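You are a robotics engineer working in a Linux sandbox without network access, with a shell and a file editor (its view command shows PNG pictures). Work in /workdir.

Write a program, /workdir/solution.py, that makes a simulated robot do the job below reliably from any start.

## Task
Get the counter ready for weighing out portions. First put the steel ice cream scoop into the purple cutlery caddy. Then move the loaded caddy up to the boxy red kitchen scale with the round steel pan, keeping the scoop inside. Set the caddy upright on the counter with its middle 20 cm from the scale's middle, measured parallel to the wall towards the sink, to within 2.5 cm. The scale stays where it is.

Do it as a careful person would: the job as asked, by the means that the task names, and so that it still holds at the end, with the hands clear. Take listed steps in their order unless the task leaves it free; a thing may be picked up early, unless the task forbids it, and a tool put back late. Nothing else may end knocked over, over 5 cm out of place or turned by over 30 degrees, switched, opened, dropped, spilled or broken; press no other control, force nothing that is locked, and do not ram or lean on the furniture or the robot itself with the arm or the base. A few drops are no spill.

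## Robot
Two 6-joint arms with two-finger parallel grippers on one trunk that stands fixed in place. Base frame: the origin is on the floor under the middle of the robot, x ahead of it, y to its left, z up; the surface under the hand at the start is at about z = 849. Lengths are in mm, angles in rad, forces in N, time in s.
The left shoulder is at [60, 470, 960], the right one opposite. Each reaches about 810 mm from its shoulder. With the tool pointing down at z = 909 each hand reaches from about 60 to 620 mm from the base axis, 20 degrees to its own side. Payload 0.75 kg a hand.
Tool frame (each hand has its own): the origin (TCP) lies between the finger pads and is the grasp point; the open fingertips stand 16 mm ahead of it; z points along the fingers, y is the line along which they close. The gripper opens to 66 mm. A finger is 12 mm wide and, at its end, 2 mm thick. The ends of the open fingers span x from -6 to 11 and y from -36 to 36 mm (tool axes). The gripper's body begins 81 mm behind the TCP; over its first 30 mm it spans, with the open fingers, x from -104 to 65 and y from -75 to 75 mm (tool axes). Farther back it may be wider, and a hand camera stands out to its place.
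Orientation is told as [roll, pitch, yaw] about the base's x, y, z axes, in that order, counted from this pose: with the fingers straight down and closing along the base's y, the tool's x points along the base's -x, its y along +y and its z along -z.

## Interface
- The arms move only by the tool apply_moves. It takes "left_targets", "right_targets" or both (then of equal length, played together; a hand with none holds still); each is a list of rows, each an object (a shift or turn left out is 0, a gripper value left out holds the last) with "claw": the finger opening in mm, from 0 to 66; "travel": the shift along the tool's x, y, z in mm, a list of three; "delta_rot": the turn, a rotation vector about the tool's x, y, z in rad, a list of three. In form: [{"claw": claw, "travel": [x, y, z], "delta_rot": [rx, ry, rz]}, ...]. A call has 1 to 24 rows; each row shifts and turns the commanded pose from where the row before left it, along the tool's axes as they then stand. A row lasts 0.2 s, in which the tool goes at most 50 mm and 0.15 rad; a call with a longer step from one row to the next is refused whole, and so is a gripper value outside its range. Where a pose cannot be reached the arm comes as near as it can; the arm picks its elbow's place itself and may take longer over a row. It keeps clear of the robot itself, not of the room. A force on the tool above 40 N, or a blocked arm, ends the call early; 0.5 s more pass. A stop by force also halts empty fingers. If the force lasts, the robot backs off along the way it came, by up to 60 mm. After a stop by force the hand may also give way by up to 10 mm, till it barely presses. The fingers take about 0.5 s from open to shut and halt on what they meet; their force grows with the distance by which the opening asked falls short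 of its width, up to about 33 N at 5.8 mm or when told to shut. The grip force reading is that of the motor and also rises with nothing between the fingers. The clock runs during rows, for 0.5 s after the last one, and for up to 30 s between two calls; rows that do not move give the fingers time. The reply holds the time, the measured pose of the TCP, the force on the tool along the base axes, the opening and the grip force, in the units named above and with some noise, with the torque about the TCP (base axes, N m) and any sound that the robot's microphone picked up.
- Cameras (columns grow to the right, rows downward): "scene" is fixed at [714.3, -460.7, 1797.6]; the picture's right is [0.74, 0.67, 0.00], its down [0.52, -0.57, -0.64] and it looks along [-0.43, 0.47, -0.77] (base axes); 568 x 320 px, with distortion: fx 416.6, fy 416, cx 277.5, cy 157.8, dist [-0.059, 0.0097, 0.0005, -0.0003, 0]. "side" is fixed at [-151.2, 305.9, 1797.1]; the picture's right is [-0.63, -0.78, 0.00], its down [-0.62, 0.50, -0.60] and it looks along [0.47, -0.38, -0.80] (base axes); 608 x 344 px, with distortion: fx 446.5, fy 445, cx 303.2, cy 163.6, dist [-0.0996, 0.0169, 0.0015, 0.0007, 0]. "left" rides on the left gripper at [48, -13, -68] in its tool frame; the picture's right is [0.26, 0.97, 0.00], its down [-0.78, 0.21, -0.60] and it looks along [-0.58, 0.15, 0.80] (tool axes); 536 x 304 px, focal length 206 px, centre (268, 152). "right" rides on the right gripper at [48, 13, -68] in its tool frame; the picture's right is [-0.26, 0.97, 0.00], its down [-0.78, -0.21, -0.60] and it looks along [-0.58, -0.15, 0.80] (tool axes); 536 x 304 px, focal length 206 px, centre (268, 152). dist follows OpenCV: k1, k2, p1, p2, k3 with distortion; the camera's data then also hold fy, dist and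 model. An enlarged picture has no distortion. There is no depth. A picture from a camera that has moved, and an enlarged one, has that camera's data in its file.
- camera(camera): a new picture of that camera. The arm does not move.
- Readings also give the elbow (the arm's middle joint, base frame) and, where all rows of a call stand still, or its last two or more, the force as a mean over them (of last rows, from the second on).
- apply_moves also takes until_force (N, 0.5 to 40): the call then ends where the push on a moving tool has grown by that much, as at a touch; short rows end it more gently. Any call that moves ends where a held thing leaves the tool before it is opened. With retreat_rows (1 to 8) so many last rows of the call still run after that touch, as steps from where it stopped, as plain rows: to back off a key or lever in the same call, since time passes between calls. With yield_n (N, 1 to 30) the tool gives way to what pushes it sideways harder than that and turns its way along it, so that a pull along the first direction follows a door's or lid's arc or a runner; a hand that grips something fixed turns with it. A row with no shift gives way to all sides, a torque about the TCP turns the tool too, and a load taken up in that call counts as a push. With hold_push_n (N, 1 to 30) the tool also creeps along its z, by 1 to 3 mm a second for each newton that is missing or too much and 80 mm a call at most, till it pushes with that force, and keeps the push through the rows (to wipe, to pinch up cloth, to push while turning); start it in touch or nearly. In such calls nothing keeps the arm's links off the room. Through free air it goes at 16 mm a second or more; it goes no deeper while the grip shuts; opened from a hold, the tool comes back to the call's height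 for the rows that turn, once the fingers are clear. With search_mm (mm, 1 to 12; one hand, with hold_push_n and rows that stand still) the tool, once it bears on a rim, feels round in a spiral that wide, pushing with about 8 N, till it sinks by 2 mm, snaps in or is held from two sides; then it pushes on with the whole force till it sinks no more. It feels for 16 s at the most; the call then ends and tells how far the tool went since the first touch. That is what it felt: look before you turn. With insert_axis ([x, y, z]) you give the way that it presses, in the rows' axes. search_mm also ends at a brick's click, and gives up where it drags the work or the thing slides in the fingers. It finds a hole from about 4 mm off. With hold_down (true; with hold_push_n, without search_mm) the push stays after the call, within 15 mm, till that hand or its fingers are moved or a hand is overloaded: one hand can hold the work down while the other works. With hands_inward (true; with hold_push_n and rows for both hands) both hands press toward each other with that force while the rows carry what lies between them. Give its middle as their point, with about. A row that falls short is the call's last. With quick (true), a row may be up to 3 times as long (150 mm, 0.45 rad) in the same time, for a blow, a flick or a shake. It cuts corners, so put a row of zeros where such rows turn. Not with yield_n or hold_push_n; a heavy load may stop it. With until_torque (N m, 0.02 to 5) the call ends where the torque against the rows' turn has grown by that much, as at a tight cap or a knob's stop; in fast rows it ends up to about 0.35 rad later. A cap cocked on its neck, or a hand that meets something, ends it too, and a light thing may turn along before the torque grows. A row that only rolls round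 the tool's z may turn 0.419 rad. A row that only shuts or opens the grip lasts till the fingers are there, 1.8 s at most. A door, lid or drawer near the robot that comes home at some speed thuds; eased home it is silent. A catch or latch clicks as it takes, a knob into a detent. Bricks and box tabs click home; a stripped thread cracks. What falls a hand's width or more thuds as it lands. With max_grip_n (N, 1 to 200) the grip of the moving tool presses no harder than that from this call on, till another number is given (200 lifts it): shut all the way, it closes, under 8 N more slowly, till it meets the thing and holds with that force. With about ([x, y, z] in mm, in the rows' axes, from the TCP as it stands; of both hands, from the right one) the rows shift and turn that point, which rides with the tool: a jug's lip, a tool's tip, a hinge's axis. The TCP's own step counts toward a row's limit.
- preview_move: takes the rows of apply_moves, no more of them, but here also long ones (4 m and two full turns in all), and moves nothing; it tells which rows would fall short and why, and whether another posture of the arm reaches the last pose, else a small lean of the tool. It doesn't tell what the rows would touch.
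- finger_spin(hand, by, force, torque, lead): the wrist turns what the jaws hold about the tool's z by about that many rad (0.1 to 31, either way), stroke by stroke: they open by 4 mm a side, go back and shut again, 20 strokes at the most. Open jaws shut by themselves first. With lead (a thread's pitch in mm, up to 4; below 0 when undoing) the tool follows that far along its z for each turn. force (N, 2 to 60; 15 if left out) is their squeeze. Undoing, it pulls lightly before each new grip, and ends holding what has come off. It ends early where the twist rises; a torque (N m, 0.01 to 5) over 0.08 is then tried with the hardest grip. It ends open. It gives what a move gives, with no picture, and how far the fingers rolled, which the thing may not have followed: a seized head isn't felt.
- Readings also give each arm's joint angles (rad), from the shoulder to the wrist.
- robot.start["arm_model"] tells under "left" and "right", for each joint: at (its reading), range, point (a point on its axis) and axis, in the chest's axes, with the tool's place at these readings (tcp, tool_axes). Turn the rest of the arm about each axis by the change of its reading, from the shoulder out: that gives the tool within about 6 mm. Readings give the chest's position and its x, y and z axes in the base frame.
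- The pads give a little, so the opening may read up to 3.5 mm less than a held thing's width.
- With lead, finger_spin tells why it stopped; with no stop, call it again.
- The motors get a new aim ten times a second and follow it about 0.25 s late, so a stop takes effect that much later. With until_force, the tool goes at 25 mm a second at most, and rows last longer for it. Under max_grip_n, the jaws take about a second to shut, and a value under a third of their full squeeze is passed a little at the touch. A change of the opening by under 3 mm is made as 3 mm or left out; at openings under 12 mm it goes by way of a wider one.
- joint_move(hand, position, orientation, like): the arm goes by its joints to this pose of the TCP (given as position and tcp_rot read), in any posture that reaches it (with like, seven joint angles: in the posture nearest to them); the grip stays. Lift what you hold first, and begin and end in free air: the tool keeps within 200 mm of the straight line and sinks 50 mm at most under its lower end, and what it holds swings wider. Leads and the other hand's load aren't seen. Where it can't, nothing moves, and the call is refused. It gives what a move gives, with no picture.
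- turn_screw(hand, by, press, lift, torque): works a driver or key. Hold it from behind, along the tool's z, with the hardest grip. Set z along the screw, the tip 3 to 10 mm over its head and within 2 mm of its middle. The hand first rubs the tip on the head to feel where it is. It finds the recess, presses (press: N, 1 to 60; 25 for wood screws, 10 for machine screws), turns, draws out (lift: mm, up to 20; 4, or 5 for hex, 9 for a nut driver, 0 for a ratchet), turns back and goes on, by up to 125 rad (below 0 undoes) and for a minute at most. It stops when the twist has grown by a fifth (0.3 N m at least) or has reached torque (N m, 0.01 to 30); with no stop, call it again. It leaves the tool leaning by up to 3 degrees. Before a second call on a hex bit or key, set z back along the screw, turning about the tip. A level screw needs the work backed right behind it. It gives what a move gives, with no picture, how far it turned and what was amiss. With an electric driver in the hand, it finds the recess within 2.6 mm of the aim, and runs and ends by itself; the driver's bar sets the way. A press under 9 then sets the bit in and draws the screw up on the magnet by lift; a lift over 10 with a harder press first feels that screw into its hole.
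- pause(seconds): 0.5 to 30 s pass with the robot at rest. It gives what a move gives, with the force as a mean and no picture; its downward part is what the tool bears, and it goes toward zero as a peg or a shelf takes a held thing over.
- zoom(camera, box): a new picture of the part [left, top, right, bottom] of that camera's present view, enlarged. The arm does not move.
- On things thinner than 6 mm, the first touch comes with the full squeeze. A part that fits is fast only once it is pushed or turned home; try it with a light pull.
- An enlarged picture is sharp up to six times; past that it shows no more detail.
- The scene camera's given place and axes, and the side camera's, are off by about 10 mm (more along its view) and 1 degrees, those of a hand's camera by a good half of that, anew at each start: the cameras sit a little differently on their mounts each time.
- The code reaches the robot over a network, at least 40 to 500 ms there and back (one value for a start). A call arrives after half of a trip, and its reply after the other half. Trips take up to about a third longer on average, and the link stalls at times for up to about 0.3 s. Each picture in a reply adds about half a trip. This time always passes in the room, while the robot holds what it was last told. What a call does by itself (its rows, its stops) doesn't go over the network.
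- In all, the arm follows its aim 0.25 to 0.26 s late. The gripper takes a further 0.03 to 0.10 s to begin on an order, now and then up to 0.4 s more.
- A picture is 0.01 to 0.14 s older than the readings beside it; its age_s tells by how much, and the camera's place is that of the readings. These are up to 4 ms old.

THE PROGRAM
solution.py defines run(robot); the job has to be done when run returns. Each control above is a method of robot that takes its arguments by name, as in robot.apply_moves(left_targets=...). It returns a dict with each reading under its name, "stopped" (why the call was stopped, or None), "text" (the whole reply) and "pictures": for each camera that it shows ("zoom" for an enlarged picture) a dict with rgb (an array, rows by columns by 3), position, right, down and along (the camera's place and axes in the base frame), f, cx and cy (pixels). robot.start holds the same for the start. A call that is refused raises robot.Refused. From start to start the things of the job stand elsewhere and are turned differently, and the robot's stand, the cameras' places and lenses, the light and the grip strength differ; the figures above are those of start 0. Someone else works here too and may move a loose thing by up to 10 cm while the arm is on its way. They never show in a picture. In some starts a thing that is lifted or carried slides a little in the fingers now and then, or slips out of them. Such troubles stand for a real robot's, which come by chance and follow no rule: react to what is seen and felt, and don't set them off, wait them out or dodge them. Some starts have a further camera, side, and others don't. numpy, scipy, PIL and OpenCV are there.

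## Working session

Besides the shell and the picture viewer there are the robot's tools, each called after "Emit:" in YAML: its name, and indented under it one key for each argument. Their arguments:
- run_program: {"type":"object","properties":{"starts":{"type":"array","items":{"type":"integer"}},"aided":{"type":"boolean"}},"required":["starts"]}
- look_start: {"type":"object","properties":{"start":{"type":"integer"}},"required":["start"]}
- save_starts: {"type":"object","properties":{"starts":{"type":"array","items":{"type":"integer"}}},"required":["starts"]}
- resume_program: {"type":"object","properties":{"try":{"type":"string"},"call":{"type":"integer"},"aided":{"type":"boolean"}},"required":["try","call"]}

Start 0 reads:
t: 0.0
left_position: [303.0, 185.1, 1189.9]
left_tcp_rot: [0.009, 0.007, 0.0]
left_contact_force: [-0.3, 0.2, 0.4]
left_moment: [0.0, -0.01, 0.01]
left_width: 66.0
left_finger_force: 0.1
left_joint angles: [0.866, 0.187, 0.0, 0.876, 0.0, 2.089, 0.864]
left_elbow: [133.9, 382.8, 1243.9]
right_position: [300.3, -470.3, 1158.4]
right_tcp_rot: [-0.002, 0.007, -0.002]
right_contact_force: [0.1, 0.9, -0.7]
right_moment: [-0.05, 0.03, 0.0]
right_width: 66.0
right_finger_force: 0.0
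right_joint angles: [0.002, -0.337, 0.0, 1.585, -0.002, 1.901, 0.002]
right_elbow: [17.1, -470.0, 1262.8]
chest position: [-0.2, 0.1, 960.0]
chest axes: [[1.0, 0.0, 0.0], [0.0, 1.0, 0.0], [0.0, 0.0, 1.0]]
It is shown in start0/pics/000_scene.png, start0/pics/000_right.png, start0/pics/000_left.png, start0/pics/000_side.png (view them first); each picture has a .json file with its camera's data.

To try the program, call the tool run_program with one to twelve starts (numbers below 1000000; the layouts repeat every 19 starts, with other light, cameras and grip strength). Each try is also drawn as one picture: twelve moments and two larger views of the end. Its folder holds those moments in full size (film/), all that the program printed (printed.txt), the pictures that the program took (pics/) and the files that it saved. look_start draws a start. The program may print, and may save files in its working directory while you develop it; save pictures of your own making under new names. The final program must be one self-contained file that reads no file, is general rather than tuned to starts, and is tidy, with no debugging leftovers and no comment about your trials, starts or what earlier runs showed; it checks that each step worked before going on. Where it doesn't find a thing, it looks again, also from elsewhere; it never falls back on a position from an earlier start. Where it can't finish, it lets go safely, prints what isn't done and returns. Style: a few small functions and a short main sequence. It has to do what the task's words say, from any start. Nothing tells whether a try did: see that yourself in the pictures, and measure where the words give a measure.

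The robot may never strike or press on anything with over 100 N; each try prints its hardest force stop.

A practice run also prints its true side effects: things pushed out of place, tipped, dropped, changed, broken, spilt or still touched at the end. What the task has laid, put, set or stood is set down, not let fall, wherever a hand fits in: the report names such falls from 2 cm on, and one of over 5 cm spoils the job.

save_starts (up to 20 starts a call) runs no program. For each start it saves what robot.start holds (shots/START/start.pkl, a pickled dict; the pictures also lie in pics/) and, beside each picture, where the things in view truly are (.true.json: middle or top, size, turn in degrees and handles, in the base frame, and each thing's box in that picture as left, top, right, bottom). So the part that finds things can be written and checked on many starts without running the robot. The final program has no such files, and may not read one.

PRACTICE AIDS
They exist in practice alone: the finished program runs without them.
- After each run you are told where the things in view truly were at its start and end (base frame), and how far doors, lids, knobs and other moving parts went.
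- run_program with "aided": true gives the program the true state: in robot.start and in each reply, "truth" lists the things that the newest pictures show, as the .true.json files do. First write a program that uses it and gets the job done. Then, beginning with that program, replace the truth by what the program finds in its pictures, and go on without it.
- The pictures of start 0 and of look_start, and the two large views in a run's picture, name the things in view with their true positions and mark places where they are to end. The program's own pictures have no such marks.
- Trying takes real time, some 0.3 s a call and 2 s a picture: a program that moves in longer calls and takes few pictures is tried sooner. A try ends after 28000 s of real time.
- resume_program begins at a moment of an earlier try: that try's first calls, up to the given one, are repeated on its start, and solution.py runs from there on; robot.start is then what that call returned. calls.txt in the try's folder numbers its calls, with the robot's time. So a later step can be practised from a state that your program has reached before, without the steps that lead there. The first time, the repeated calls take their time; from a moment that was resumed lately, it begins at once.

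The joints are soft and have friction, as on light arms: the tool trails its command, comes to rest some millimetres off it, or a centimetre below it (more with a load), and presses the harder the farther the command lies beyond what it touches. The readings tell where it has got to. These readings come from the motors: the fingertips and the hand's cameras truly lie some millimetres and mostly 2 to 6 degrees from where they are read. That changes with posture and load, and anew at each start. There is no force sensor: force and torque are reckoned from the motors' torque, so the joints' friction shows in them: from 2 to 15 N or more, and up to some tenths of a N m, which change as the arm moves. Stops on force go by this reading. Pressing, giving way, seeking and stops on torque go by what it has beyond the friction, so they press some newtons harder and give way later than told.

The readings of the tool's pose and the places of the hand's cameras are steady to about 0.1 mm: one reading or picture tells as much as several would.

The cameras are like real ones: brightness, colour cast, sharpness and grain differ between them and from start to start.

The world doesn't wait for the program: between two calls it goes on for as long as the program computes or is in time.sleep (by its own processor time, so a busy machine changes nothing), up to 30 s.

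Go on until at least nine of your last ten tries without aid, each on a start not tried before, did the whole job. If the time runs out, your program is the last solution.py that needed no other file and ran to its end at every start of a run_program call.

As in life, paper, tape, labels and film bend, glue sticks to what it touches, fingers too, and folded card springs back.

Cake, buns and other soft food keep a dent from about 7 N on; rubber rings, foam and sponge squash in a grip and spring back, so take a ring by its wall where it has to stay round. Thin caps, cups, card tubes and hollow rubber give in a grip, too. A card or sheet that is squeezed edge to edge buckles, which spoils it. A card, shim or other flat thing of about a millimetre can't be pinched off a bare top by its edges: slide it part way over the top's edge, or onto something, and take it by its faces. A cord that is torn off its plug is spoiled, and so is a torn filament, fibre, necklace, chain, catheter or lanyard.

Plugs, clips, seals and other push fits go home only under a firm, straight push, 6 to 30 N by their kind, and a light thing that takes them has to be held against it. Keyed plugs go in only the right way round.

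```bash
cd /workdir; ls -laR . | head -50; cat start0/pics/*.json; nproc; free -g; python3 -c "import cv2, numpy, scipy; print(cv2.__version__, numpy.__version__, scipy.__version__)"; pip list 2>/dev/null
```

```text
.:
total 16
drwxr-xr-x  4 agent agent 4096 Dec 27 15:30 .
drwxr-xr-x 22 root  root  4096 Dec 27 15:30 ..
drwxr-xr-x  2 agent agent 4096 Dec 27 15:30 pics
drwxr-xr-x  3 agent agent 4096 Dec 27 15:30 start0

./pics:
total 8
drwxr-xr-x 2 agent agent 4096 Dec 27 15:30 .
drwxr-xr-x 4 agent agent 4096 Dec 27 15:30 ..

./start0:
total 12
drwxr-xr-x 3 agent agent 4096 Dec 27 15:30 .
drwxr-xr-x 4 agent agent 4096 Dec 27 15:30 ..
drwxr-xr-x 2 agent agent 4096 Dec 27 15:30 pics

./start0/pics:
total 1008
drwxr-xr-x 2 agent agent   4096 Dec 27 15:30 .
drwxr-xr-x 3 agent agent   4096 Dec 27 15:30 ..
-rw-r--r-- 1 agent agent    196 Jan  1  1970 000_left.json
-rw-r--r-- 1 agent agent 211050 Jan  1  1970 000_left.png
-rw-r--r-- 1 agent agent    199 Jan  1  1970 000_right.json
-rw-r--r-- 1 agent agent 230280 Jan  1  1970 000_right.png
-rw-r--r-- 1 agent agent    274 Jan  1  1970 000_scene.json
-rw-r--r-- 1 agent agent 261439 Jan  1  1970 000_scene.png
-rw-r--r-- 1 agent agent    275 Jan  1  1970 000_side.json
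-rw-r--r-- 1 agent agent 297246 Jan  1  1970 000_side.png
{"position": [255.3, 171.6, 1256.9], "right": [-0.2556, 0.9667, 0.0094], "down": [0.7793, 0.2003, 0.5937], "along": [0.5722, 0.1591, -0.8046], "f": 205.7, "cx": 268.0, "cy": 152.0, "age_s": 0.115}{"position": [254.2, -456.6, 1226.3], "right": [0.2581, 0.9661, -0.0029], "down": [0.7785, -0.2062, 0.5927], "along": [0.5721, -0.1552, -0.8055], "f": 205.7, "cx": 268.0, "cy": 152.0, "age_s": 0.091}{"position": [714.3, -460.7, 1797.6], "right": [0.7387, 0.6741, 0.0], "down": [0.5173, -0.5669, -0.6411], "along": [-0.4321, 0.4735, -0.7675], "f": 416.6, "cx": 277.5, "cy": 157.8, "fy": 416.0, "dist": [-0.059, 0.0097, 0.0005, -0.0003, 0], "model": "radial", "age_s": 0.104}{"position": [-151.2, 305.9, 1797.1], "right": [-0.6267, -0.7792, 0.0], "down": [-0.6229, 0.501, -0.6009], "along": [0.4682, -0.3766, -0.7993], "f": 446.5, "cx": 303.2, "cy": 163.6, "fy": 445.0, "dist": [-0.0996, 0.0169, 0.0015, 0.0007, 0], "model": "radial", "age_s": 0.108}2
               total        used        free      shared  buff/cache   available
Mem:               3           0           3           0           0           3
Swap:              0           0           0
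4.12.0 2.3.5 1.16.1
```

View /workdir/start0/pics/000_scene.png

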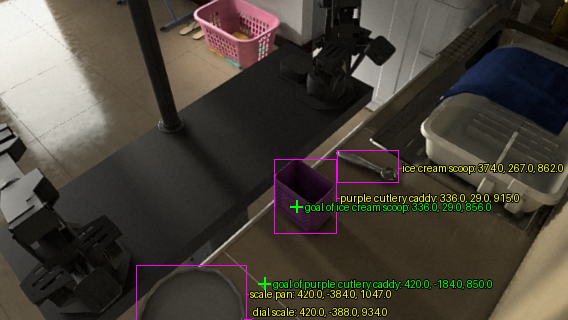

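View /workdir/start0/pics/000_side.png

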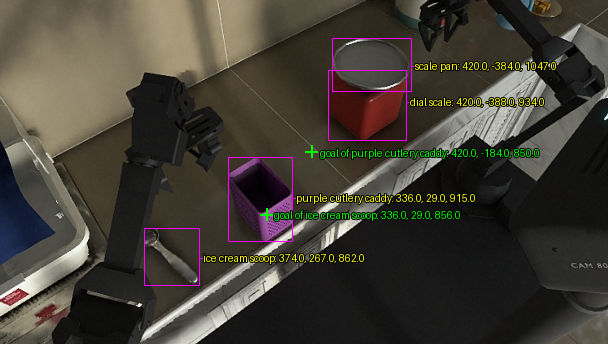

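View /workdir/start0/pics/000_left.png

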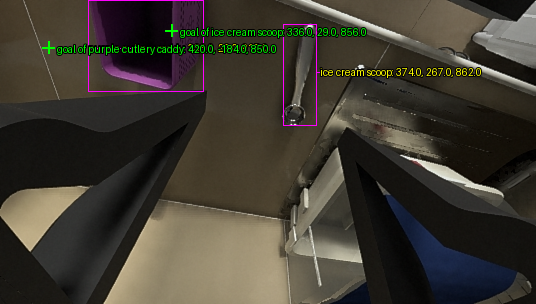

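View /workdir/start0/pics/000_right.png

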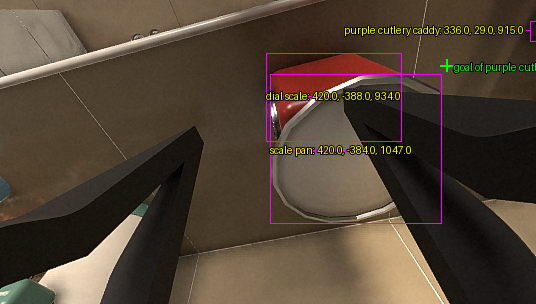

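Emit:
save_starts:
  starts: [0,1,2,3,4,5,6,7,8,9,10,11,12,13,14,15,16,17,18]

```text
shots/0: start.pkl, pics/000_scene.true.json, pics/000_right.true.json, pics/000_left.true.json, pics/000_side.true.json
shots/1: start.pkl, pics/000_scene.true.json, pics/000_right.true.json, pics/000_left.true.json, pics/000_side.true.json
shots/2: start.pkl, pics/000_scene.true.json, pics/000_right.true.json, pics/000_left.true.json, pics/000_side.true.json
shots/3: start.pkl, pics/000_scene.true.json, pics/000_right.true.json, pics/000_left.true.json, pics/000_side.true.json
shots/4: start.pkl, pics/000_scene.true.json, pics/000_right.true.json, pics/000_left.true.json, pics/000_side.true.json
shots/5: start.pkl, pics/000_scene.true.json, pics/000_right.true.json, pics/000_left.true.json, pics/000_side.true.json
shots/6: start.pkl, pics/000_scene.true.json, pics/000_right.true.json, pics/000_left.true.json, pics/000_side.true.json
shots/7: start.pkl, pics/000_scene.true.json, pics/000_right.true.json, pics/000_left.true.json, pics/000_side.true.json
shots/8: start.pkl, pics/000_scene.true.json, pics/000_right.true.json, pics/000_left.true.json, pics/000_side.true.json
shots/9: start.pkl, pics/000_scene.true.json, pics/000_right.true.json, pics/000_left.true.json, pics/000_side.true.json
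shots/10: start.pkl, pics/000_scene.true.json, pics/000_right.true.json, pics/000_left.true.json, pics/000_side.true.json
shots/11: start.pkl, pics/000_scene.true.json, pics/000_right.true.json, pics/000_left.true.json, pics/000_side.true.json
shots/12: start.pkl, pics/000_scene.true.json, pics/000_right.true.json, pics/000_left.true.json, pics/000_side.true.json
shots/13: start.pkl, pics/000_scene.true.json, pics/000_right.true.json, pics/000_left.true.json, pics/000_side.true.json
shots/14: start.pkl, pics/000_scene.true.json, pics/000_right.true.json, pics/000_left.true.json, pics/000_side.true.json
shots/15: start.pkl, pics/000_scene.true.json, pics/000_right.true.json, pics/000_left.true.json, pics/000_side.true.json
shots/16: start.pkl, pics/000_scene.true.json, pics/000_right.true.json, pics/000_left.true.json, pics/000_side.true.json
shots/17: start.pkl, pics/000_scene.true.json, pics/000_right.true.json, pics/000_left.true.json, pics/000_side.true.json
shots/18: start.pkl, pics/000_scene.true.json, pics/000_right.true.json, pics/000_left.true.json, pics/000_side.true.json
```

```bash
cd /workdir; ls shots/0/pics; cat shots/0/pics/000_side.true.json; python3 -c "
import pickle
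d=pickle.load(open('shots/0/start.pkl','rb'))
for k,v in d.items():
    if k=='pictures':
        for c,p in v.items(): print(c,{a:(b if a!='rgb' else b.shape) for a,b in p.items()})
    else: print(k,':',v)
"
```

```text
000_left.json
000_left.png
000_left.true.json
000_right.json
000_right.png
000_right.true.json
000_scene.json
000_scene.png
000_scene.true.json
000_side.json
000_side.png
000_side.true.json
{"time_s": 0.0, "things": [{"name": "ice cream scoop", "centre": [374.0, 267.0, 862.0], "size": [190.0, 48.0, 26.0], "yaw": 11.0, "tilt": 0, "foot_top_z": [849.0, 875.0], "handles": [[332.0, 259.0, 862.0]], "box": [144, 228, 199, 285]}, {"name": "purple cutlery caddy", "centre": [336.0, 29.0, 915.0], "size": [135.0, 90.0, 132.0], "yaw": 0.0, "tilt": 0, "foot_top_z": [849.0, 981.0], "box": [228, 157, 292, 241]}, {"name": "tiled counter", "top": [540.0, -500.0, 850.0], "size": [500.0, 1560.0], "yaw": 0.0}, {"name": "scale pan", "centre": [420.0, -384.0, 1047.0], "moves": "slides", "axis": [0.0, 0.0, -1.0], "now": -0.0, "shut_open": [-2.0, 16.0], "box": [332, 38, 411, 91]}, {"name": "dial scale", "centre": [420.0, -388.0, 934.0], "size": [150.0, 158.0, 170.0], "yaw": 0.0, "tilt": 0, "foot_top_z": [849.0, 1019.0], "box": [328, 70, 406, 140]}]}stopped : None
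text : t: 0.0
left_position: [303.0, 185.1, 1189.9]
left_tcp_rot: [0.009, 0.007, 0.0]
left_contact_force: [-0.3, 0.2, 0.4]
left_moment: [0.0, -0.01, 0.01]
left_width: 66.0
left_finger_force: 0.1
left_joint angles: [0.866, 0.187, 0.0, 0.876, 0.0, 2.089, 0.864]
left_elbow: [133.9, 382.8, 1243.9]
right_position: [300.3, -470.3, 1158.4]
right_tcp_rot: [-0.002, 0.007, -0.002]
right_contact_force: [0.1, 0.9, -0.7]
right_moment: [-0.05, 0.03, 0.0]
right_width: 66.0
right_finger_force: 0.0
right_joint angles: [0.002, -0.337, 0.0, 1.585, -0.002, 1.901, 0.002]
right_elbow: [17.1, -470.0, 1262.8]
chest position: [-0.2, 0.1, 960.0]
chest axes: [[1.0, 0.0, 0.0], [0.0, 1.0, 0.0], [0.0, 0.0, 1.0]]
t : 0.0
left_position : [303.0, 185.1, 1189.9]
left_tcp_rot : [0.009, 0.007, 0.0]
left_contact_force : [-0.3, 0.2, 0.4]
left_moment : [0.0, -0.01, 0.01]
left_width : 66.0
left_finger_force : 0.1
left_joint angles : [0.866, 0.187, 0.0, 0.876, 0.0, 2.089, 0.864]
left_elbow : [133.9, 382.8, 1243.9]
right_position : [300.3, -470.3, 1158.4]
right_tcp_rot : [-0.002, 0.007, -0.002]
right_contact_force : [0.1, 0.9, -0.7]
right_moment : [-0.05, 0.03, 0.0]
right_width : 66.0
right_finger_force : 0.0
right_joint angles : [0.002, -0.337, 0.0, 1.585, -0.002, 1.901, 0.002]
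right_elbow : [17.1, -470.0, 1262.8]
chest position : [-0.2, 0.1, 960.0]
chest axes : [[1.0, 0.0, 0.0], [0.0, 1.0, 0.0], [0.0, 0.0, 1.0]]
scene {'position': array([ 714.3, -460.7, 1797.6]), 'right': array([0.7387, 0.6741, 0.    ]), 'down': array([ 0.5173, -0.5669, -0.6411]), 'along': array([-0.4321,  0.4735, -0.7675]), 'f': 416.6, 'cx': 277.5, 'cy': 157.8, 'fy': 416.0, 'dist': array([-0.059 ,  0.0097,  0.0005, -0.0003,  0.    ]), 'model': 'radial', 'age_s': 0.104, 'rgb': (320, 568, 3)}
right {'position': array([ 254.2, -456.6, 1226.3]), 'right': array([ 0.2581,  0.9661, -0.0029]), 'down': array([ 0.7785, -0.2062,  0.5927]), 'along': array([ 0.5721, -0.1552, -0.8055]), 'f': 205.7, 'cx': 268.0, 'cy': 152.0, 'age_s': 0.091, 'rgb': (304, 536, 3)}
left {'position': array([ 255.3,  171.6, 1256.9]), 'right': array([-0.2556,  0.9667,  0.0094]), 'down': array([0.7793, 0.2003, 0.5937]), 'along': array([ 0.5722,  0.1591, -0.8046]), 'f': 205.7, 'cx': 268.0, 'cy': 152.0, 'age_s': 0.115, 'rgb': (304, 536, 3)}
side {'position': array([-151.2,  305.9, 1797.1]), 'right': array([-0.6267, -0.7792,  0.    ]), 'down': array([-0.6229,  0.501 , -0.6009]), 'along': array([ 0.4682, -0.3766, -0.7993]), 'f': 446.5, 'cx': 303.2, 'cy': 163.6, 'fy': 445.0, 'dist': array([-0.0996,  0.0169,  0.0015,  0.0007,  0.    ]), 'model': 'radial', 'age_s': 0.108, 'rgb': (344, 608, 3)}
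arm_model : {'left': {'at': [0.86499, 0.18692, 0.00017, 0.87616, 0.0007, 2.08951, 0.86464], 'range': [[-3.05433, 3.05433], [-1.81514, 1.22173], [0.0, 0.0], [0.03491, 3.10669], [-3.05433, 3.05433], [-1.8326, 2.19911], [-3.05433, 3.05433]], 'point': [[60.0, 470.0, -48.0], [60.0, 470.0, 0.0], [60.0, 470.0, 0.0], [134.1, 383.0, 283.7], [247.5, 250.0, 380.9], [304.2, 183.5, 429.6], [303.4, 184.4, 324.8]], 'axis': [[0.0, 0.0, -1.0], [0.761, 0.6487, 0.0], [0.0, 0.0, 0.0], [0.761, 0.6487, 0.0], [-0.5669, 0.665, -0.4862], [0.7613, 0.6484, -0.0006], [0.0076, -0.0079, 0.9999]], 'slides': [False, False, False, False, False, False, False], 'tcp': [302.8, 185.1, 229.8], 'tool_axes': [[-1.0, -0.0002, 0.0068], [-0.0001, 1.0, 0.0079], [-0.0068, 0.0079, -0.9999]]}, 'right': {'at': [0.0014, -0.33615, 0.0, 1.58424, -0.00209, 1.90084, 0.00192], 'range': [[-3.05433, 3.05433], [-1.81514, 1.22173], [0.0, 0.0], [0.03491, 3.10669], [-3.05433, 3.05433], [-1.8326, 2.19911], [-3.05433, 3.05433]], 'point': [[60.0, -470.0, -48.1], [60.0, -470.0, 0.0], [60.0, -470.0, 0.0], [17.3, -470.1, 302.9], [206.9, -469.8, 366.3], [301.8, -469.7, 398.0], [301.0, -469.9, 293.3]], 'axis': [[0.0, 0.0, 1.0], [-0.0014, 1.0, 0.0], [0.0, 0.0, 0.0], [-0.0014, 1.0, 0.0], [0.9484, 0.0013, 0.3172], [-0.0007, 1.0, -0.0019], [-0.0072, -0.0019, -1.0]], 'slides': [False, False, False, False, False, False, False], 'tcp': [300.4, -470.1, 198.3], 'tool_axes': [[-1.0, 0.002, 0.0064], [0.0019, 1.0, -0.0019], [-0.0064, -0.0019, -1.0]]}}
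```

```bash
cd /workdir; cat > dump.py <<'E'
import pickle, json, glob, sys
import numpy as np
for s in range(19):
    d=pickle.load(open(f'shots/{s}/start.pkl','rb'))
    T={}
    for f in glob.glob(f'shots/{s}/pics/*.true.json'):
        j=json.load(open(f))
        for t in (j if isinstance(j,list) else j['things']):
            T[t['name']]=t
    print(s, list(d['pictures']), d['left_position'], d['right_position'], d['pictures']['scene']['position'],d['pictures'].get('side',{}).get('position'))
    for n,t in T.items():
        print('   ',{k:v for k,v in t.items() if k not in('box',)})
E
python3 dump.py
```

```text
0 ['scene', 'right', 'left', 'side'] [303.0, 185.1, 1189.9] [300.3, -470.3, 1158.4] [ 714.3 -460.7 1797.6] [-151.2  305.9 1797.1]
    {'name': 'ice cream scoop', 'centre': [374.0, 267.0, 862.0], 'size': [190.0, 48.0, 26.0], 'yaw': 11.0, 'tilt': 0, 'foot_top_z': [849.0, 875.0], 'handles': [[332.0, 259.0, 862.0]]}
    {'name': 'purple cutlery caddy', 'centre': [336.0, 29.0, 915.0], 'size': [135.0, 90.0, 132.0], 'yaw': 0.0, 'tilt': 0, 'foot_top_z': [849.0, 981.0]}
    {'name': 'tiled counter', 'top': [540.0, -500.0, 850.0], 'size': [500.0, 1560.0], 'yaw': 0.0}
    {'name': 'scale pan', 'centre': [420.0, -384.0, 1047.0], 'moves': 'slides', 'axis': [0.0, 0.0, -1.0], 'now': -0.0, 'shut_open': [-2.0, 16.0]}
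    {'name': 'dial scale', 'centre': [420.0, -388.0, 934.0], 'size': [150.0, 158.0, 170.0], 'yaw': 0.0, 'tilt': 0, 'foot_top_z': [849.0, 1019.0]}
1 ['scene', 'right', 'left', 'side'] [266.2, 117.0, 1167.5] [262.8, -123.0, 1167.4] [ 415.7 -573.1 1642.9] [ 606.9  551.9 1696.1]
    {'name': 'ice cream scoop', 'centre': [494.0, 235.0, 862.0], 'size': [190.0, 48.0, 26.0], 'yaw': -148.0, 'tilt': 0, 'foot_top_z': [849.0, 875.0], 'handles': [[530.0, 257.0, 862.0]]}
    {'name': 'purple cutlery caddy', 'centre': [525.0, -41.0, 915.0], 'size': [135.0, 90.0, 132.0], 'yaw': 0.0, 'tilt': 0, 'foot_top_z': [849.0, 981.0]}
    {'name': 'tiled counter', 'top': [540.0, -500.0, 850.0], 'size': [500.0, 1560.0], 'yaw': 0.0}
    {'name': 'scale pan', 'centre': [467.0, -425.0, 1047.0], 'moves': 'slides', 'axis': [0.0, 0.0, -1.0], 'now': -0.0, 'shut_open': [-2.0, 16.0]}
    {'name': 'dial scale', 'centre': [467.0, -429.0, 934.0], 'size': [150.0, 158.0, 170.0], 'yaw': 0.0, 'tilt': 0, 'foot_top_z': [849.0, 1019.0]}
2 ['scene', 'right', 'left', 'side'] [269.0, 110.3, 1167.5] [300.9, -187.4, 1168.1] [ 723.8 -471.8 1785.5] [ 324.9  680.6 2067.9]
    {'name': 'ice cream scoop', 'centre': [566.0, 213.0, 862.0], 'size': [190.0, 48.0, 26.0], 'yaw': -79.0, 'tilt': 0, 'foot_top_z': [849.0, 875.0], 'handles': [[558.0, 255.0, 862.0]]}
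    {'name': 'purple cutlery caddy', 'centre': [555.0, -14.0, 915.0], 'size': [135.0, 90.0, 132.0], 'yaw': 0.0, 'tilt': 0, 'foot_top_z': [849.0, 981.0]}
3 ['scene', 'right', 'left', 'side'] [276.3, 89.7, 1167.3] [257.0, -134.8, 1168.2] [ 612.  -367.4 1688.5] [ 579.2  392.8 1688.6]
    {'name': 'ice cream scoop', 'centre': [307.0, 122.0, 862.0], 'size': [190.0, 48.0, 26.0], 'yaw': 117.0, 'tilt': 0, 'foot_top_z': [849.0, 875.0], 'handles': [[326.0, 84.0, 862.0]]}
    {'name': 'purple cutlery caddy', 'centre': [556.0, -76.0, 915.0], 'size': [135.0, 90.0, 132.0], 'yaw': 0.0, 'tilt': 0, 'foot_top_z': [849.0, 981.0]}
    {'name': 'scale pan', 'centre': [517.0, -414.0, 1047.0], 'moves': 'slides', 'axis': [0.0, 0.0, -1.0], 'now': -0.0, 'shut_open': [-2.0, 16.0]}
    {'name': 'dial scale', 'centre': [517.0, -418.0, 934.0], 'size': [150.0, 158.0, 170.0], 'yaw': 0.0, 'tilt': 0, 'foot_top_z': [849.0, 1019.0]}
4 ['scene', 'right', 'left', 'side'] [300.3, 470.3, 1165.5] [277.6, -219.6, 1168.3] [ 733.5 -571.4 2040.4] [ 191.8 -516.4 1566.7]
    {'name': 'ice cream scoop', 'centre': [619.0, 123.0, 862.0], 'size': [190.0, 48.0, 26.0], 'yaw': 145.0, 'tilt': 0, 'foot_top_z': [849.0, 875.0], 'handles': [[654.0, 99.0, 862.0]]}
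    {'name': 'purple cutlery caddy', 'centre': [598.0, -142.0, 915.0], 'size': [135.0, 90.0, 132.0], 'yaw': 0.0, 'tilt': 0, 'foot_top_z': [849.0, 981.0]}
    {'name': 'drainer cover', 'centre': [639.0, 478.0, 1071.0], 'handles': [[540.0, 478.0, 983.0]], 'moves': 'turns', 'axis': [0.0, 1.0, 0.0], 'pivot': [768.0, 478.0, 1129.0], 'now': -0.0, 'shut_open': [0.0, 112.0]}
    {'name': 'scale pan', 'centre': [542.0, -442.0, 1047.0], 'moves': 'slides', 'axis': [0.0, 0.0, -1.0], 'now': -0.0, 'shut_open': [-2.0, 16.0]}
    {'name': 'blue dish cloth', 'centre': [689.0, 468.0, 1112.0], 'corners': [[845.0, 605.0, 1125.0], [560.0, 604.0, 1042.0], [559.0, 328.0, 1038.0], [845.0, 328.0, 1127.0]], 'top_z': 1136.0, 'own_corners': [[559.0, 328.0, 1038.0], [845.0, 328.0, 1127.0], [845.0, 605.0, 1125.0], [560.0, 604.0, 1042.0]], 'lies_open': 0.86}
    {'name': 'dial scale', 'centre': [542.0, -446.0, 934.0], 'size': [150.0, 158.0, 170.0], 'yaw': 0.0, 'tilt': 0, 'foot_top_z': [849.0, 1019.0]}
5 ['scene', 'right', 'left', 'side'] [300.4, 470.1, 1164.5] [255.0, -139.0, 1168.6] [ 581.7  608.  1735.2] [ 491.  -373.4 1733.1]
    {'name': 'ice cream scoop', 'centre': [481.0, 103.0, 862.0], 'size': [190.0, 48.0, 26.0], 'yaw': 134.0, 'tilt': 0, 'foot_top_z': [849.0, 875.0], 'handles': [[510.0, 72.0, 862.0]]}
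    {'name': 'purple cutlery caddy', 'centre': [533.0, -169.0, 915.0], 'size': [135.0, 90.0, 132.0], 'yaw': 0.0, 'tilt': 0, 'foot_top_z': [849.0, 981.0]}
    {'name': 'drainer cover', 'centre': [639.0, 528.0, 1071.0], 'handles': [[540.0, 528.0, 983.0]], 'moves': 'turns', 'axis': [0.0, 1.0, 0.0], 'pivot': [768.0, 528.0, 1129.0], 'now': -0.0, 'shut_open': [0.0, 112.0]}
    {'name': 'blue dish cloth', 'centre': [689.0, 518.0, 1112.0], 'corners': [[845.0, 655.0, 1125.0], [560.0, 654.0, 1042.0], [559.0, 378.0, 1038.0], [845.0, 378.0, 1127.0]], 'top_z': 1136.0, 'own_corners': [[559.0, 378.0, 1038.0], [845.0, 378.0, 1127.0], [845.0, 655.0, 1125.0], [560.0, 654.0, 1042.0]], 'lies_open': 0.86}
    {'name': 'scale pan', 'centre': [645.0, -337.0, 1047.0], 'moves': 'slides', 'axis': [0.0, 0.0, -1.0], 'now': -0.0, 'shut_open': [-2.0, 16.0]}
6 ['scene', 'right', 'left', 'side'] [253.7, 141.4, 1168.1] [269.3, -109.0, 1167.3] [ 258.8  678.5 1460.2] [ 755.1 -479.7 1460.4]
    {'name': 'ice cream scoop', 'centre': [413.0, 169.0, 862.0], 'size': [190.0, 48.0, 26.0], 'yaw': 83.0, 'tilt': 0, 'foot_top_z': [849.0, 875.0], 'handles': [[408.0, 127.0, 862.0]]}
    {'name': 'purple cutlery caddy', 'centre': [552.0, 62.0, 915.0], 'size': [135.0, 90.0, 132.0], 'yaw': 0.0, 'tilt': 0, 'foot_top_z': [849.0, 981.0]}
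    {'name': 'scale pan', 'centre': [471.0, -333.0, 1047.0], 'moves': 'slides', 'axis': [0.0, 0.0, -1.0], 'now': -0.0, 'shut_open': [-2.0, 16.0]}
    {'name': 'dial scale', 'centre': [471.0, -337.0, 934.0], 'size': [150.0, 158.0, 170.0], 'yaw': 0.0, 'tilt': 0, 'foot_top_z': [849.0, 1019.0]}
7 ['scene', 'right', 'left', 'side'] [268.7, 110.5, 1167.8] [270.7, -104.7, 1167.1] [ 659.7 -486.  1555.8] [ 757.1  464.3 1659.5]
    {'name': 'ice cream scoop', 'centre': [481.0, 211.0, 862.0], 'size': [190.0, 48.0, 26.0], 'yaw': 112.0, 'tilt': 0, 'foot_top_z': [849.0, 875.0], 'handles': [[497.0, 172.0, 862.0]]}
    {'name': 'purple cutlery caddy', 'centre': [428.0, -43.0, 915.0], 'size': [135.0, 90.0, 132.0], 'yaw': 0.0, 'tilt': 0, 'foot_top_z': [849.0, 981.0]}
    {'name': 'scale pan', 'centre': [621.0, -339.0, 1047.0], 'moves': 'slides', 'axis': [0.0, 0.0, -1.0], 'now': -0.0, 'shut_open': [-2.0, 16.0]}
8 ['scene', 'right', 'left', 'side'] [300.8, 470.3, 1187.4] [279.5, -218.2, 1191.2] [ 468.3 -962.9 1674.7] [ 695.1  677.5 1666.9]
    {'name': 'ice cream scoop', 'centre': [575.0, 197.0, 862.0], 'size': [190.0, 48.0, 26.0], 'yaw': -117.0, 'tilt': 0, 'foot_top_z': [849.0, 875.0], 'handles': [[594.0, 235.0, 862.0]]}
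    {'name': 'purple cutlery caddy', 'centre': [551.0, -187.0, 915.0], 'size': [135.0, 90.0, 132.0], 'yaw': 0.0, 'tilt': 0, 'foot_top_z': [849.0, 981.0]}
    {'name': 'drainer cover', 'centre': [639.0, 528.0, 1071.0], 'handles': [[540.0, 528.0, 983.0]], 'moves': 'turns', 'axis': [0.0, 1.0, 0.0], 'pivot': [768.0, 528.0, 1129.0], 'now': -0.0, 'shut_open': [0.0, 112.0]}
    {'name': 'blue dish cloth', 'centre': [689.0, 518.0, 1112.0], 'corners': [[845.0, 655.0, 1125.0], [560.0, 654.0, 1042.0], [559.0, 378.0, 1038.0], [845.0, 378.0, 1127.0]], 'top_z': 1136.0, 'own_corners': [[559.0, 378.0, 1038.0], [845.0, 378.0, 1127.0], [845.0, 655.0, 1125.0], [560.0, 654.0, 1042.0]], 'lies_open': 0.86}
    {'name': 'scale pan', 'centre': [572.0, -486.0, 1047.0], 'moves': 'slides', 'axis': [0.0, 0.0, -1.0], 'now': -0.0, 'shut_open': [-2.0, 16.0]}
9 ['scene', 'right', 'left', 'side'] [300.7, 470.4, 1165.0] [256.6, -135.6, 1168.3] [ 175.4 -998.5 1727.2] [-324.1  806.5 1908.2]
    {'name': 'ice cream scoop', 'centre': [399.0, 144.0, 862.0], 'size': [190.0, 48.0, 26.0], 'yaw': -11.0, 'tilt': 0, 'foot_top_z': [849.0, 875.0], 'handles': [[357.0, 152.0, 862.0]]}
    {'name': 'purple cutlery caddy', 'centre': [309.0, -53.0, 915.0], 'size': [135.0, 90.0, 132.0], 'yaw': 0.0, 'tilt': 0, 'foot_top_z': [849.0, 981.0]}
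    {'name': 'drainer cover', 'centre': [539.0, 528.0, 1071.0], 'handles': [[440.0, 528.0, 983.0]], 'moves': 'turns', 'axis': [0.0, 1.0, 0.0], 'pivot': [668.0, 528.0, 1129.0], 'now': -0.0, 'shut_open': [0.0, 112.0]}
    {'name': 'blue dish cloth', 'centre': [589.0, 518.0, 1112.0], 'corners': [[745.0, 655.0, 1125.0], [460.0, 654.0, 1042.0], [459.0, 378.0, 1038.0], [745.0, 378.0, 1127.0]], 'top_z': 1136.0, 'own_corners': [[459.0, 378.0, 1038.0], [745.0, 378.0, 1127.0], [745.0, 655.0, 1125.0], [460.0, 654.0, 1042.0]], 'lies_open': 0.86}
    {'name': 'covered dish drainer', 'centre': [638.0, 528.0, 990.0], 'size': [368.0, 378.0, 273.0], 'yaw': 0.0, 'tilt': 0, 'foot_top_z': [853.0, 1126.0]}
10 ['scene', 'right', 'left', 'side'] [300.5, 470.4, 1168.3] [331.1, -295.6, 1168.9] [ 404.6  816.2 2073. ] [ 721.2 -311.9 1791.2]
    {'name': 'ice cream scoop', 'centre': [539.0, 79.0, 862.0], 'size': [190.0, 48.0, 26.0], 'yaw': -179.0, 'tilt': 0, 'foot_top_z': [849.0, 875.0], 'handles': [[582.0, 79.0, 862.0]]}
    {'name': 'purple cutlery caddy', 'centre': [348.0, -92.0, 915.0], 'size': [135.0, 90.0, 132.0], 'yaw': 0.0, 'tilt': 0, 'foot_top_z': [849.0, 981.0]}
    {'name': 'drainer cover', 'centre': [539.0, 478.0, 1071.0], 'handles': [[440.0, 478.0, 983.0]], 'moves': 'turns', 'axis': [0.0, 1.0, 0.0], 'pivot': [668.0, 478.0, 1129.0], 'now': -0.0, 'shut_open': [0.0, 112.0]}
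    {'name': 'blue dish cloth', 'centre': [589.0, 468.0, 1112.0], 'corners': [[745.0, 605.0, 1125.0], [460.0, 604.0, 1042.0], [459.0, 328.0, 1038.0], [745.0, 328.0, 1127.0]], 'top_z': 1136.0, 'own_corners': [[459.0, 328.0, 1038.0], [745.0, 328.0, 1127.0], [745.0, 605.0, 1125.0], [460.0, 604.0, 1042.0]], 'lies_open': 0.86}
    {'name': 'scale pan', 'centre': [536.0, -508.0, 1047.0], 'moves': 'slides', 'axis': [0.0, 0.0, -1.0], 'now': -0.0, 'shut_open': [-2.0, 16.0]}
    {'name': 'dial scale', 'centre': [536.0, -512.0, 934.0], 'size': [150.0, 158.0, 170.0], 'yaw': 0.0, 'tilt': 0, 'foot_top_z': [849.0, 1019.0]}
    {'name': 'covered dish drainer', 'centre': [638.0, 478.0, 990.0], 'size': [368.0, 378.0, 273.0], 'yaw': 0.0, 'tilt': 0, 'foot_top_z': [853.0, 1126.0]}
11 ['scene', 'right', 'left', 'side'] [300.4, 470.2, 1166.6] [306.8, -179.1, 1168.7] [ 402.9 -779.6 1830.1] [-250.8 -508.4 1829.9]
    {'name': 'ice cream scoop', 'centre': [497.0, 236.0, 862.0], 'size': [190.0, 48.0, 26.0], 'yaw': -39.0, 'tilt': 0, 'foot_top_z': [849.0, 875.0], 'handles': [[464.0, 263.0, 862.0]]}
    {'name': 'purple cutlery caddy', 'centre': [419.0, -120.0, 915.0], 'size': [135.0, 90.0, 132.0], 'yaw': 0.0, 'tilt': 0, 'foot_top_z': [849.0, 981.0]}
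    {'name': 'tiled counter', 'top': [590.0, -550.0, 850.0], 'size': [500.0, 1560.0], 'yaw': 0.0}
    {'name': 'drainer cover', 'centre': [589.0, 528.0, 1071.0], 'handles': [[490.0, 528.0, 983.0]], 'moves': 'turns', 'axis': [0.0, 1.0, 0.0], 'pivot': [718.0, 528.0, 1129.0], 'now': -0.0, 'shut_open': [0.0, 112.0]}
    {'name': 'blue dish cloth', 'centre': [639.0, 518.0, 1112.0], 'corners': [[795.0, 655.0, 1125.0], [510.0, 654.0, 1042.0], [509.0, 378.0, 1038.0], [795.0, 378.0, 1127.0]], 'top_z': 1136.0, 'own_corners': [[509.0, 378.0, 1038.0], [795.0, 378.0, 1127.0], [795.0, 655.0, 1125.0], [510.0, 654.0, 1042.0]], 'lies_open': 0.86}
    {'name': 'scale pan', 'centre': [639.0, -350.0, 1047.0], 'moves': 'slides', 'axis': [0.0, 0.0, -1.0], 'now': -0.0, 'shut_open': [-2.0, 16.0]}
    {'name': 'dial scale', 'centre': [639.0, -354.0, 934.0], 'size': [150.0, 158.0, 170.0], 'yaw': 0.0, 'tilt': 0, 'foot_top_z': [849.0, 1019.0]}
12 ['scene', 'right', 'left', 'side'] [275.2, 93.3, 1166.7] [280.8, -216.2, 1169.0] [ 387.3  595.2 1637.3] [ 676.3 -627.5 1637.2]
    {'name': 'ice cream scoop', 'centre': [552.0, 139.0, 862.0], 'size': [190.0, 48.0, 26.0], 'yaw': -43.0, 'tilt': 0, 'foot_top_z': [849.0, 875.0], 'handles': [[521.0, 168.0, 862.0]]}
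    {'name': 'purple cutlery caddy', 'centre': [432.0, -76.0, 915.0], 'size': [135.0, 90.0, 132.0], 'yaw': 0.0, 'tilt': 0, 'foot_top_z': [849.0, 981.0]}
    {'name': 'tiled counter', 'top': [640.0, -550.0, 850.0], 'size': [500.0, 1560.0], 'yaw': 0.0}
    {'name': 'scale pan', 'centre': [533.0, -511.0, 1047.0], 'moves': 'slides', 'axis': [0.0, 0.0, -1.0], 'now': -0.0, 'shut_open': [-2.0, 16.0]}
13 ['scene', 'right', 'left', 'side'] [300.2, 470.2, 1167.6] [296.7, -194.3, 1168.6] [ 402.1 -879.3 1700.5] [-110.6 -380.2 1519.1]
    {'name': 'ice cream scoop', 'centre': [519.0, 23.0, 862.0], 'size': [190.0, 48.0, 26.0], 'yaw': 130.0, 'tilt': 0, 'foot_top_z': [849.0, 875.0], 'handles': [[546.0, -10.0, 862.0]]}
    {'name': 'purple cutlery caddy', 'centre': [416.0, -155.0, 915.0], 'size': [135.0, 90.0, 132.0], 'yaw': 0.0, 'tilt': 0, 'foot_top_z': [849.0, 981.0]}
    {'name': 'drainer cover', 'centre': [589.0, 528.0, 1071.0], 'handles': [[490.0, 528.0, 983.0]], 'moves': 'turns', 'axis': [0.0, 1.0, 0.0], 'pivot': [718.0, 528.0, 1129.0], 'now': -0.0, 'shut_open': [0.0, 112.0]}
    {'name': 'blue dish cloth', 'centre': [639.0, 518.0, 1112.0], 'corners': [[795.0, 655.0, 1125.0], [510.0, 654.0, 1042.0], [509.0, 378.0, 1038.0], [795.0, 378.0, 1127.0]], 'top_z': 1136.0, 'own_corners': [[509.0, 378.0, 1038.0], [795.0, 378.0, 1127.0], [795.0, 655.0, 1125.0], [510.0, 654.0, 1042.0]], 'lies_open': 0.86}
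    {'name': 'scale pan', 'centre': [558.0, -399.0, 1047.0], 'moves': 'slides', 'axis': [0.0, 0.0, -1.0], 'now': -0.0, 'shut_open': [-2.0, 16.0]}
    {'name': 'dial scale', 'centre': [558.0, -403.0, 934.0], 'size': [150.0, 158.0, 170.0], 'yaw': 0.0, 'tilt': 0, 'foot_top_z': [849.0, 1019.0]}
14 ['scene', 'right', 'left', 'side'] [300.6, 470.3, 1164.6] [284.2, -211.9, 1168.7] [ 671.  -509.5 1544.5] [  38.  -764.4 1741.6]
    {'name': 'ice cream scoop', 'centre': [516.0, 155.0, 862.0], 'size': [190.0, 48.0, 26.0], 'yaw': -30.0, 'tilt': 0, 'foot_top_z': [849.0, 875.0], 'handles': [[479.0, 176.0, 862.0]]}
    {'name': 'purple cutlery caddy', 'centre': [487.0, -181.0, 915.0], 'size': [135.0, 90.0, 132.0], 'yaw': 0.0, 'tilt': 0, 'foot_top_z': [849.0, 981.0]}
    {'name': 'drainer cover', 'centre': [589.0, 528.0, 1071.0], 'handles': [[490.0, 528.0, 983.0]], 'moves': 'turns', 'axis': [0.0, 1.0, 0.0], 'pivot': [718.0, 528.0, 1129.0], 'now': -0.0, 'shut_open': [0.0, 112.0]}
    {'name': 'blue dish cloth', 'centre': [639.0, 518.0, 1112.0], 'corners': [[795.0, 655.0, 1125.0], [510.0, 654.0, 1042.0], [509.0, 378.0, 1038.0], [795.0, 378.0, 1127.0]], 'top_z': 1136.0, 'own_corners': [[509.0, 378.0, 1038.0], [795.0, 378.0, 1127.0], [795.0, 655.0, 1125.0], [510.0, 654.0, 1042.0]], 'lies_open': 0.86}
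    {'name': 'scale pan', 'centre': [592.0, -329.0, 1047.0], 'moves': 'slides', 'axis': [0.0, 0.0, -1.0], 'now': -0.0, 'shut_open': [-2.0, 16.0]}
    {'name': 'dial scale', 'centre': [592.0, -333.0, 934.0], 'size': [150.0, 158.0, 170.0], 'yaw': 0.0, 'tilt': 0, 'foot_top_z': [849.0, 1019.0]}
    {'name': 'scale needle', 'centre': [592.0, -414.0, 950.0], 'moves': 'turns', 'axis': [0.0, 1.0, 0.0], 'pivot': [592.0, -413.0, 937.0], 'now': 0.0, 'shut_open': [0.0, 350.0]}
15 ['scene', 'right', 'left', 'side'] [300.3, 470.0, 1164.6] [297.6, -193.1, 1168.5] [ 377.9  705.2 1676.6] [ 740.3 -506.3 1675.1]
    {'name': 'ice cream scoop', 'centre': [596.0, 120.0, 862.0], 'size': [190.0, 48.0, 26.0], 'yaw': 125.0, 'tilt': 0, 'foot_top_z': [849.0, 875.0], 'handles': [[620.0, 85.0, 862.0]]}
    {'name': 'purple cutlery caddy', 'centre': [464.0, -151.0, 915.0], 'size': [135.0, 90.0, 132.0], 'yaw': 0.0, 'tilt': 0, 'foot_top_z': [849.0, 981.0]}
    {'name': 'tiled counter', 'top': [590.0, -550.0, 850.0], 'size': [500.0, 1560.0], 'yaw': 0.0}
    {'name': 'drainer cover', 'centre': [589.0, 528.0, 1071.0], 'handles': [[490.0, 528.0, 983.0]], 'moves': 'turns', 'axis': [0.0, 1.0, 0.0], 'pivot': [718.0, 528.0, 1129.0], 'now': -0.0, 'shut_open': [0.0, 112.0]}
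    {'name': 'blue dish cloth', 'centre': [639.0, 518.0, 1112.0], 'corners': [[795.0, 655.0, 1125.0], [510.0, 654.0, 1042.0], [509.0, 378.0, 1038.0], [795.0, 378.0, 1127.0]], 'top_z': 1136.0, 'own_corners': [[509.0, 378.0, 1038.0], [795.0, 378.0, 1127.0], [795.0, 655.0, 1125.0], [510.0, 654.0, 1042.0]], 'lies_open': 0.86}
    {'name': 'scale pan', 'centre': [455.0, -543.0, 1047.0], 'moves': 'slides', 'axis': [0.0, 0.0, -1.0], 'now': -0.0, 'shut_open': [-2.0, 16.0]}
16 ['scene', 'right', 'left', 'side'] [300.0, 469.6, 1165.3] [287.1, -207.8, 1168.7] [ 386.2  641.9 1805.5] [ 500.8 -511.  1803.2]
    {'name': 'ice cream scoop', 'centre': [474.0, 124.0, 862.0], 'size': [190.0, 48.0, 26.0], 'yaw': -164.0, 'tilt': 0, 'foot_top_z': [849.0, 875.0], 'handles': [[515.0, 136.0, 862.0]]}
    {'name': 'purple cutlery caddy', 'centre': [457.0, -33.0, 915.0], 'size': [135.0, 90.0, 132.0], 'yaw': 0.0, 'tilt': 0, 'foot_top_z': [849.0, 981.0]}
    {'name': 'drainer cover', 'centre': [639.0, 528.0, 1071.0], 'handles': [[540.0, 528.0, 983.0]], 'moves': 'turns', 'axis': [0.0, 1.0, 0.0], 'pivot': [768.0, 528.0, 1129.0], 'now': -0.0, 'shut_open': [0.0, 112.0]}
    {'name': 'blue dish cloth', 'centre': [689.0, 518.0, 1112.0], 'corners': [[845.0, 655.0, 1125.0], [560.0, 654.0, 1042.0], [559.0, 378.0, 1038.0], [845.0, 378.0, 1127.0]], 'top_z': 1136.0, 'own_corners': [[559.0, 378.0, 1038.0], [845.0, 378.0, 1127.0], [845.0, 655.0, 1125.0], [560.0, 654.0, 1042.0]], 'lies_open': 0.86}
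17 ['scene', 'right', 'left', 'side'] [300.5, 470.3, 1166.9] [291.9, -201.6, 1168.5] [ 555.4  713.3 1645.5] [-164.3 1163.  2151.9]
    {'name': 'ice cream scoop', 'centre': [421.0, 21.0, 862.0], 'size': [190.0, 48.0, 26.0], 'yaw': -86.0, 'tilt': 0, 'foot_top_z': [849.0, 875.0], 'handles': [[418.0, 64.0, 862.0]]}
    {'name': 'purple cutlery caddy', 'centre': [501.0, -160.0, 915.0], 'size': [135.0, 90.0, 132.0], 'yaw': 0.0, 'tilt': 0, 'foot_top_z': [849.0, 981.0]}
    {'name': 'tiled counter', 'top': [590.0, -550.0, 850.0], 'size': [500.0, 1560.0], 'yaw': 0.0}
    {'name': 'scale pan', 'centre': [424.0, -387.0, 1047.0], 'moves': 'slides', 'axis': [0.0, 0.0, -1.0], 'now': -0.0, 'shut_open': [-2.0, 16.0]}
    {'name': 'drainer cover', 'centre': [589.0, 528.0, 1071.0], 'handles': [[490.0, 528.0, 983.0]], 'moves': 'turns', 'axis': [0.0, 1.0, 0.0], 'pivot': [718.0, 528.0, 1129.0], 'now': -0.0, 'shut_open': [0.0, 112.0]}
    {'name': 'dial scale', 'centre': [424.0, -391.0, 934.0], 'size': [150.0, 158.0, 170.0], 'yaw': 0.0, 'tilt': 0, 'foot_top_z': [849.0, 1019.0]}
    {'name': 'blue dish cloth', 'centre': [639.0, 518.0, 1112.0], 'corners': [[795.0, 655.0, 1125.0], [510.0, 654.0, 1042.0], [509.0, 378.0, 1038.0], [795.0, 378.0, 1127.0]], 'top_z': 1136.0, 'own_corners': [[509.0, 378.0, 1038.0], [795.0, 378.0, 1127.0], [795.0, 655.0, 1125.0], [510.0, 654.0, 1042.0]], 'lies_open': 0.86}
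18 ['scene', 'right', 'left', 'side'] [269.9, 106.6, 1167.7] [273.5, -97.2, 1167.2] [ 195.7  871.8 1864.7] [ 650.3  526.4 1651.5]
    {'name': 'ice cream scoop', 'centre': [451.0, 206.0, 862.0], 'size': [190.0, 48.0, 26.0], 'yaw': 113.0, 'tilt': 0, 'foot_top_z': [849.0, 875.0], 'handles': [[467.0, 167.0, 862.0]]}
    {'name': 'purple cutlery caddy', 'centre': [453.0, -26.0, 915.0], 'size': [135.0, 90.0, 132.0], 'yaw': 0.0, 'tilt': 0, 'foot_top_z': [849.0, 981.0]}
    {'name': 'scale pan', 'centre': [537.0, -309.0, 1047.0], 'moves': 'slides', 'axis': [0.0, 0.0, -1.0], 'now': -0.0, 'shut_open': [-2.0, 16.0]}
    {'name': 'dial scale', 'centre': [537.0, -313.0, 934.0], 'size': [150.0, 158.0, 170.0], 'yaw': 0.0, 'tilt': 0, 'foot_top_z': [849.0, 1019.0]}
```

```bash
cd /workdir; mkdir -p v; cat > mont.py <<'E'
import pickle, sys, cv2, numpy as np
def sheet(starts,out):
    rows=[]
    for s in starts:
        d=pickle.load(open(f'shots/{s}/start.pkl','rb'))
        ims=[]
        for c in ['scene','side','left','right']:
            im=d['pictures'][c]['rgb'] if c in d['pictures'] else np.zeros((10,10,3),np.uint8)
            im=cv2.resize(im,(480,272),interpolation=cv2.INTER_AREA).copy()
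            cv2.putText(im,f'{s} {c}',(3,14),0,0.5,(255,255,0),1)
            ims.append(im)
        rows.append(np.hstack(ims))
    cv2.imwrite(out,np.vstack(rows)[:,:,::-1])
if __name__=='__main__':
    sheet([int(a) for a in sys.argv[2:]],sys.argv[1])
E
python3 mont.py v/a.png 0 1 2 3 4; python3 mont.py v/b.png 5 6 7 8 9;python3 mont.py v/c.png 10 11 12 13 14;python3 mont.py v/d.png 15 16 17 18
```

```text
(no output)
```

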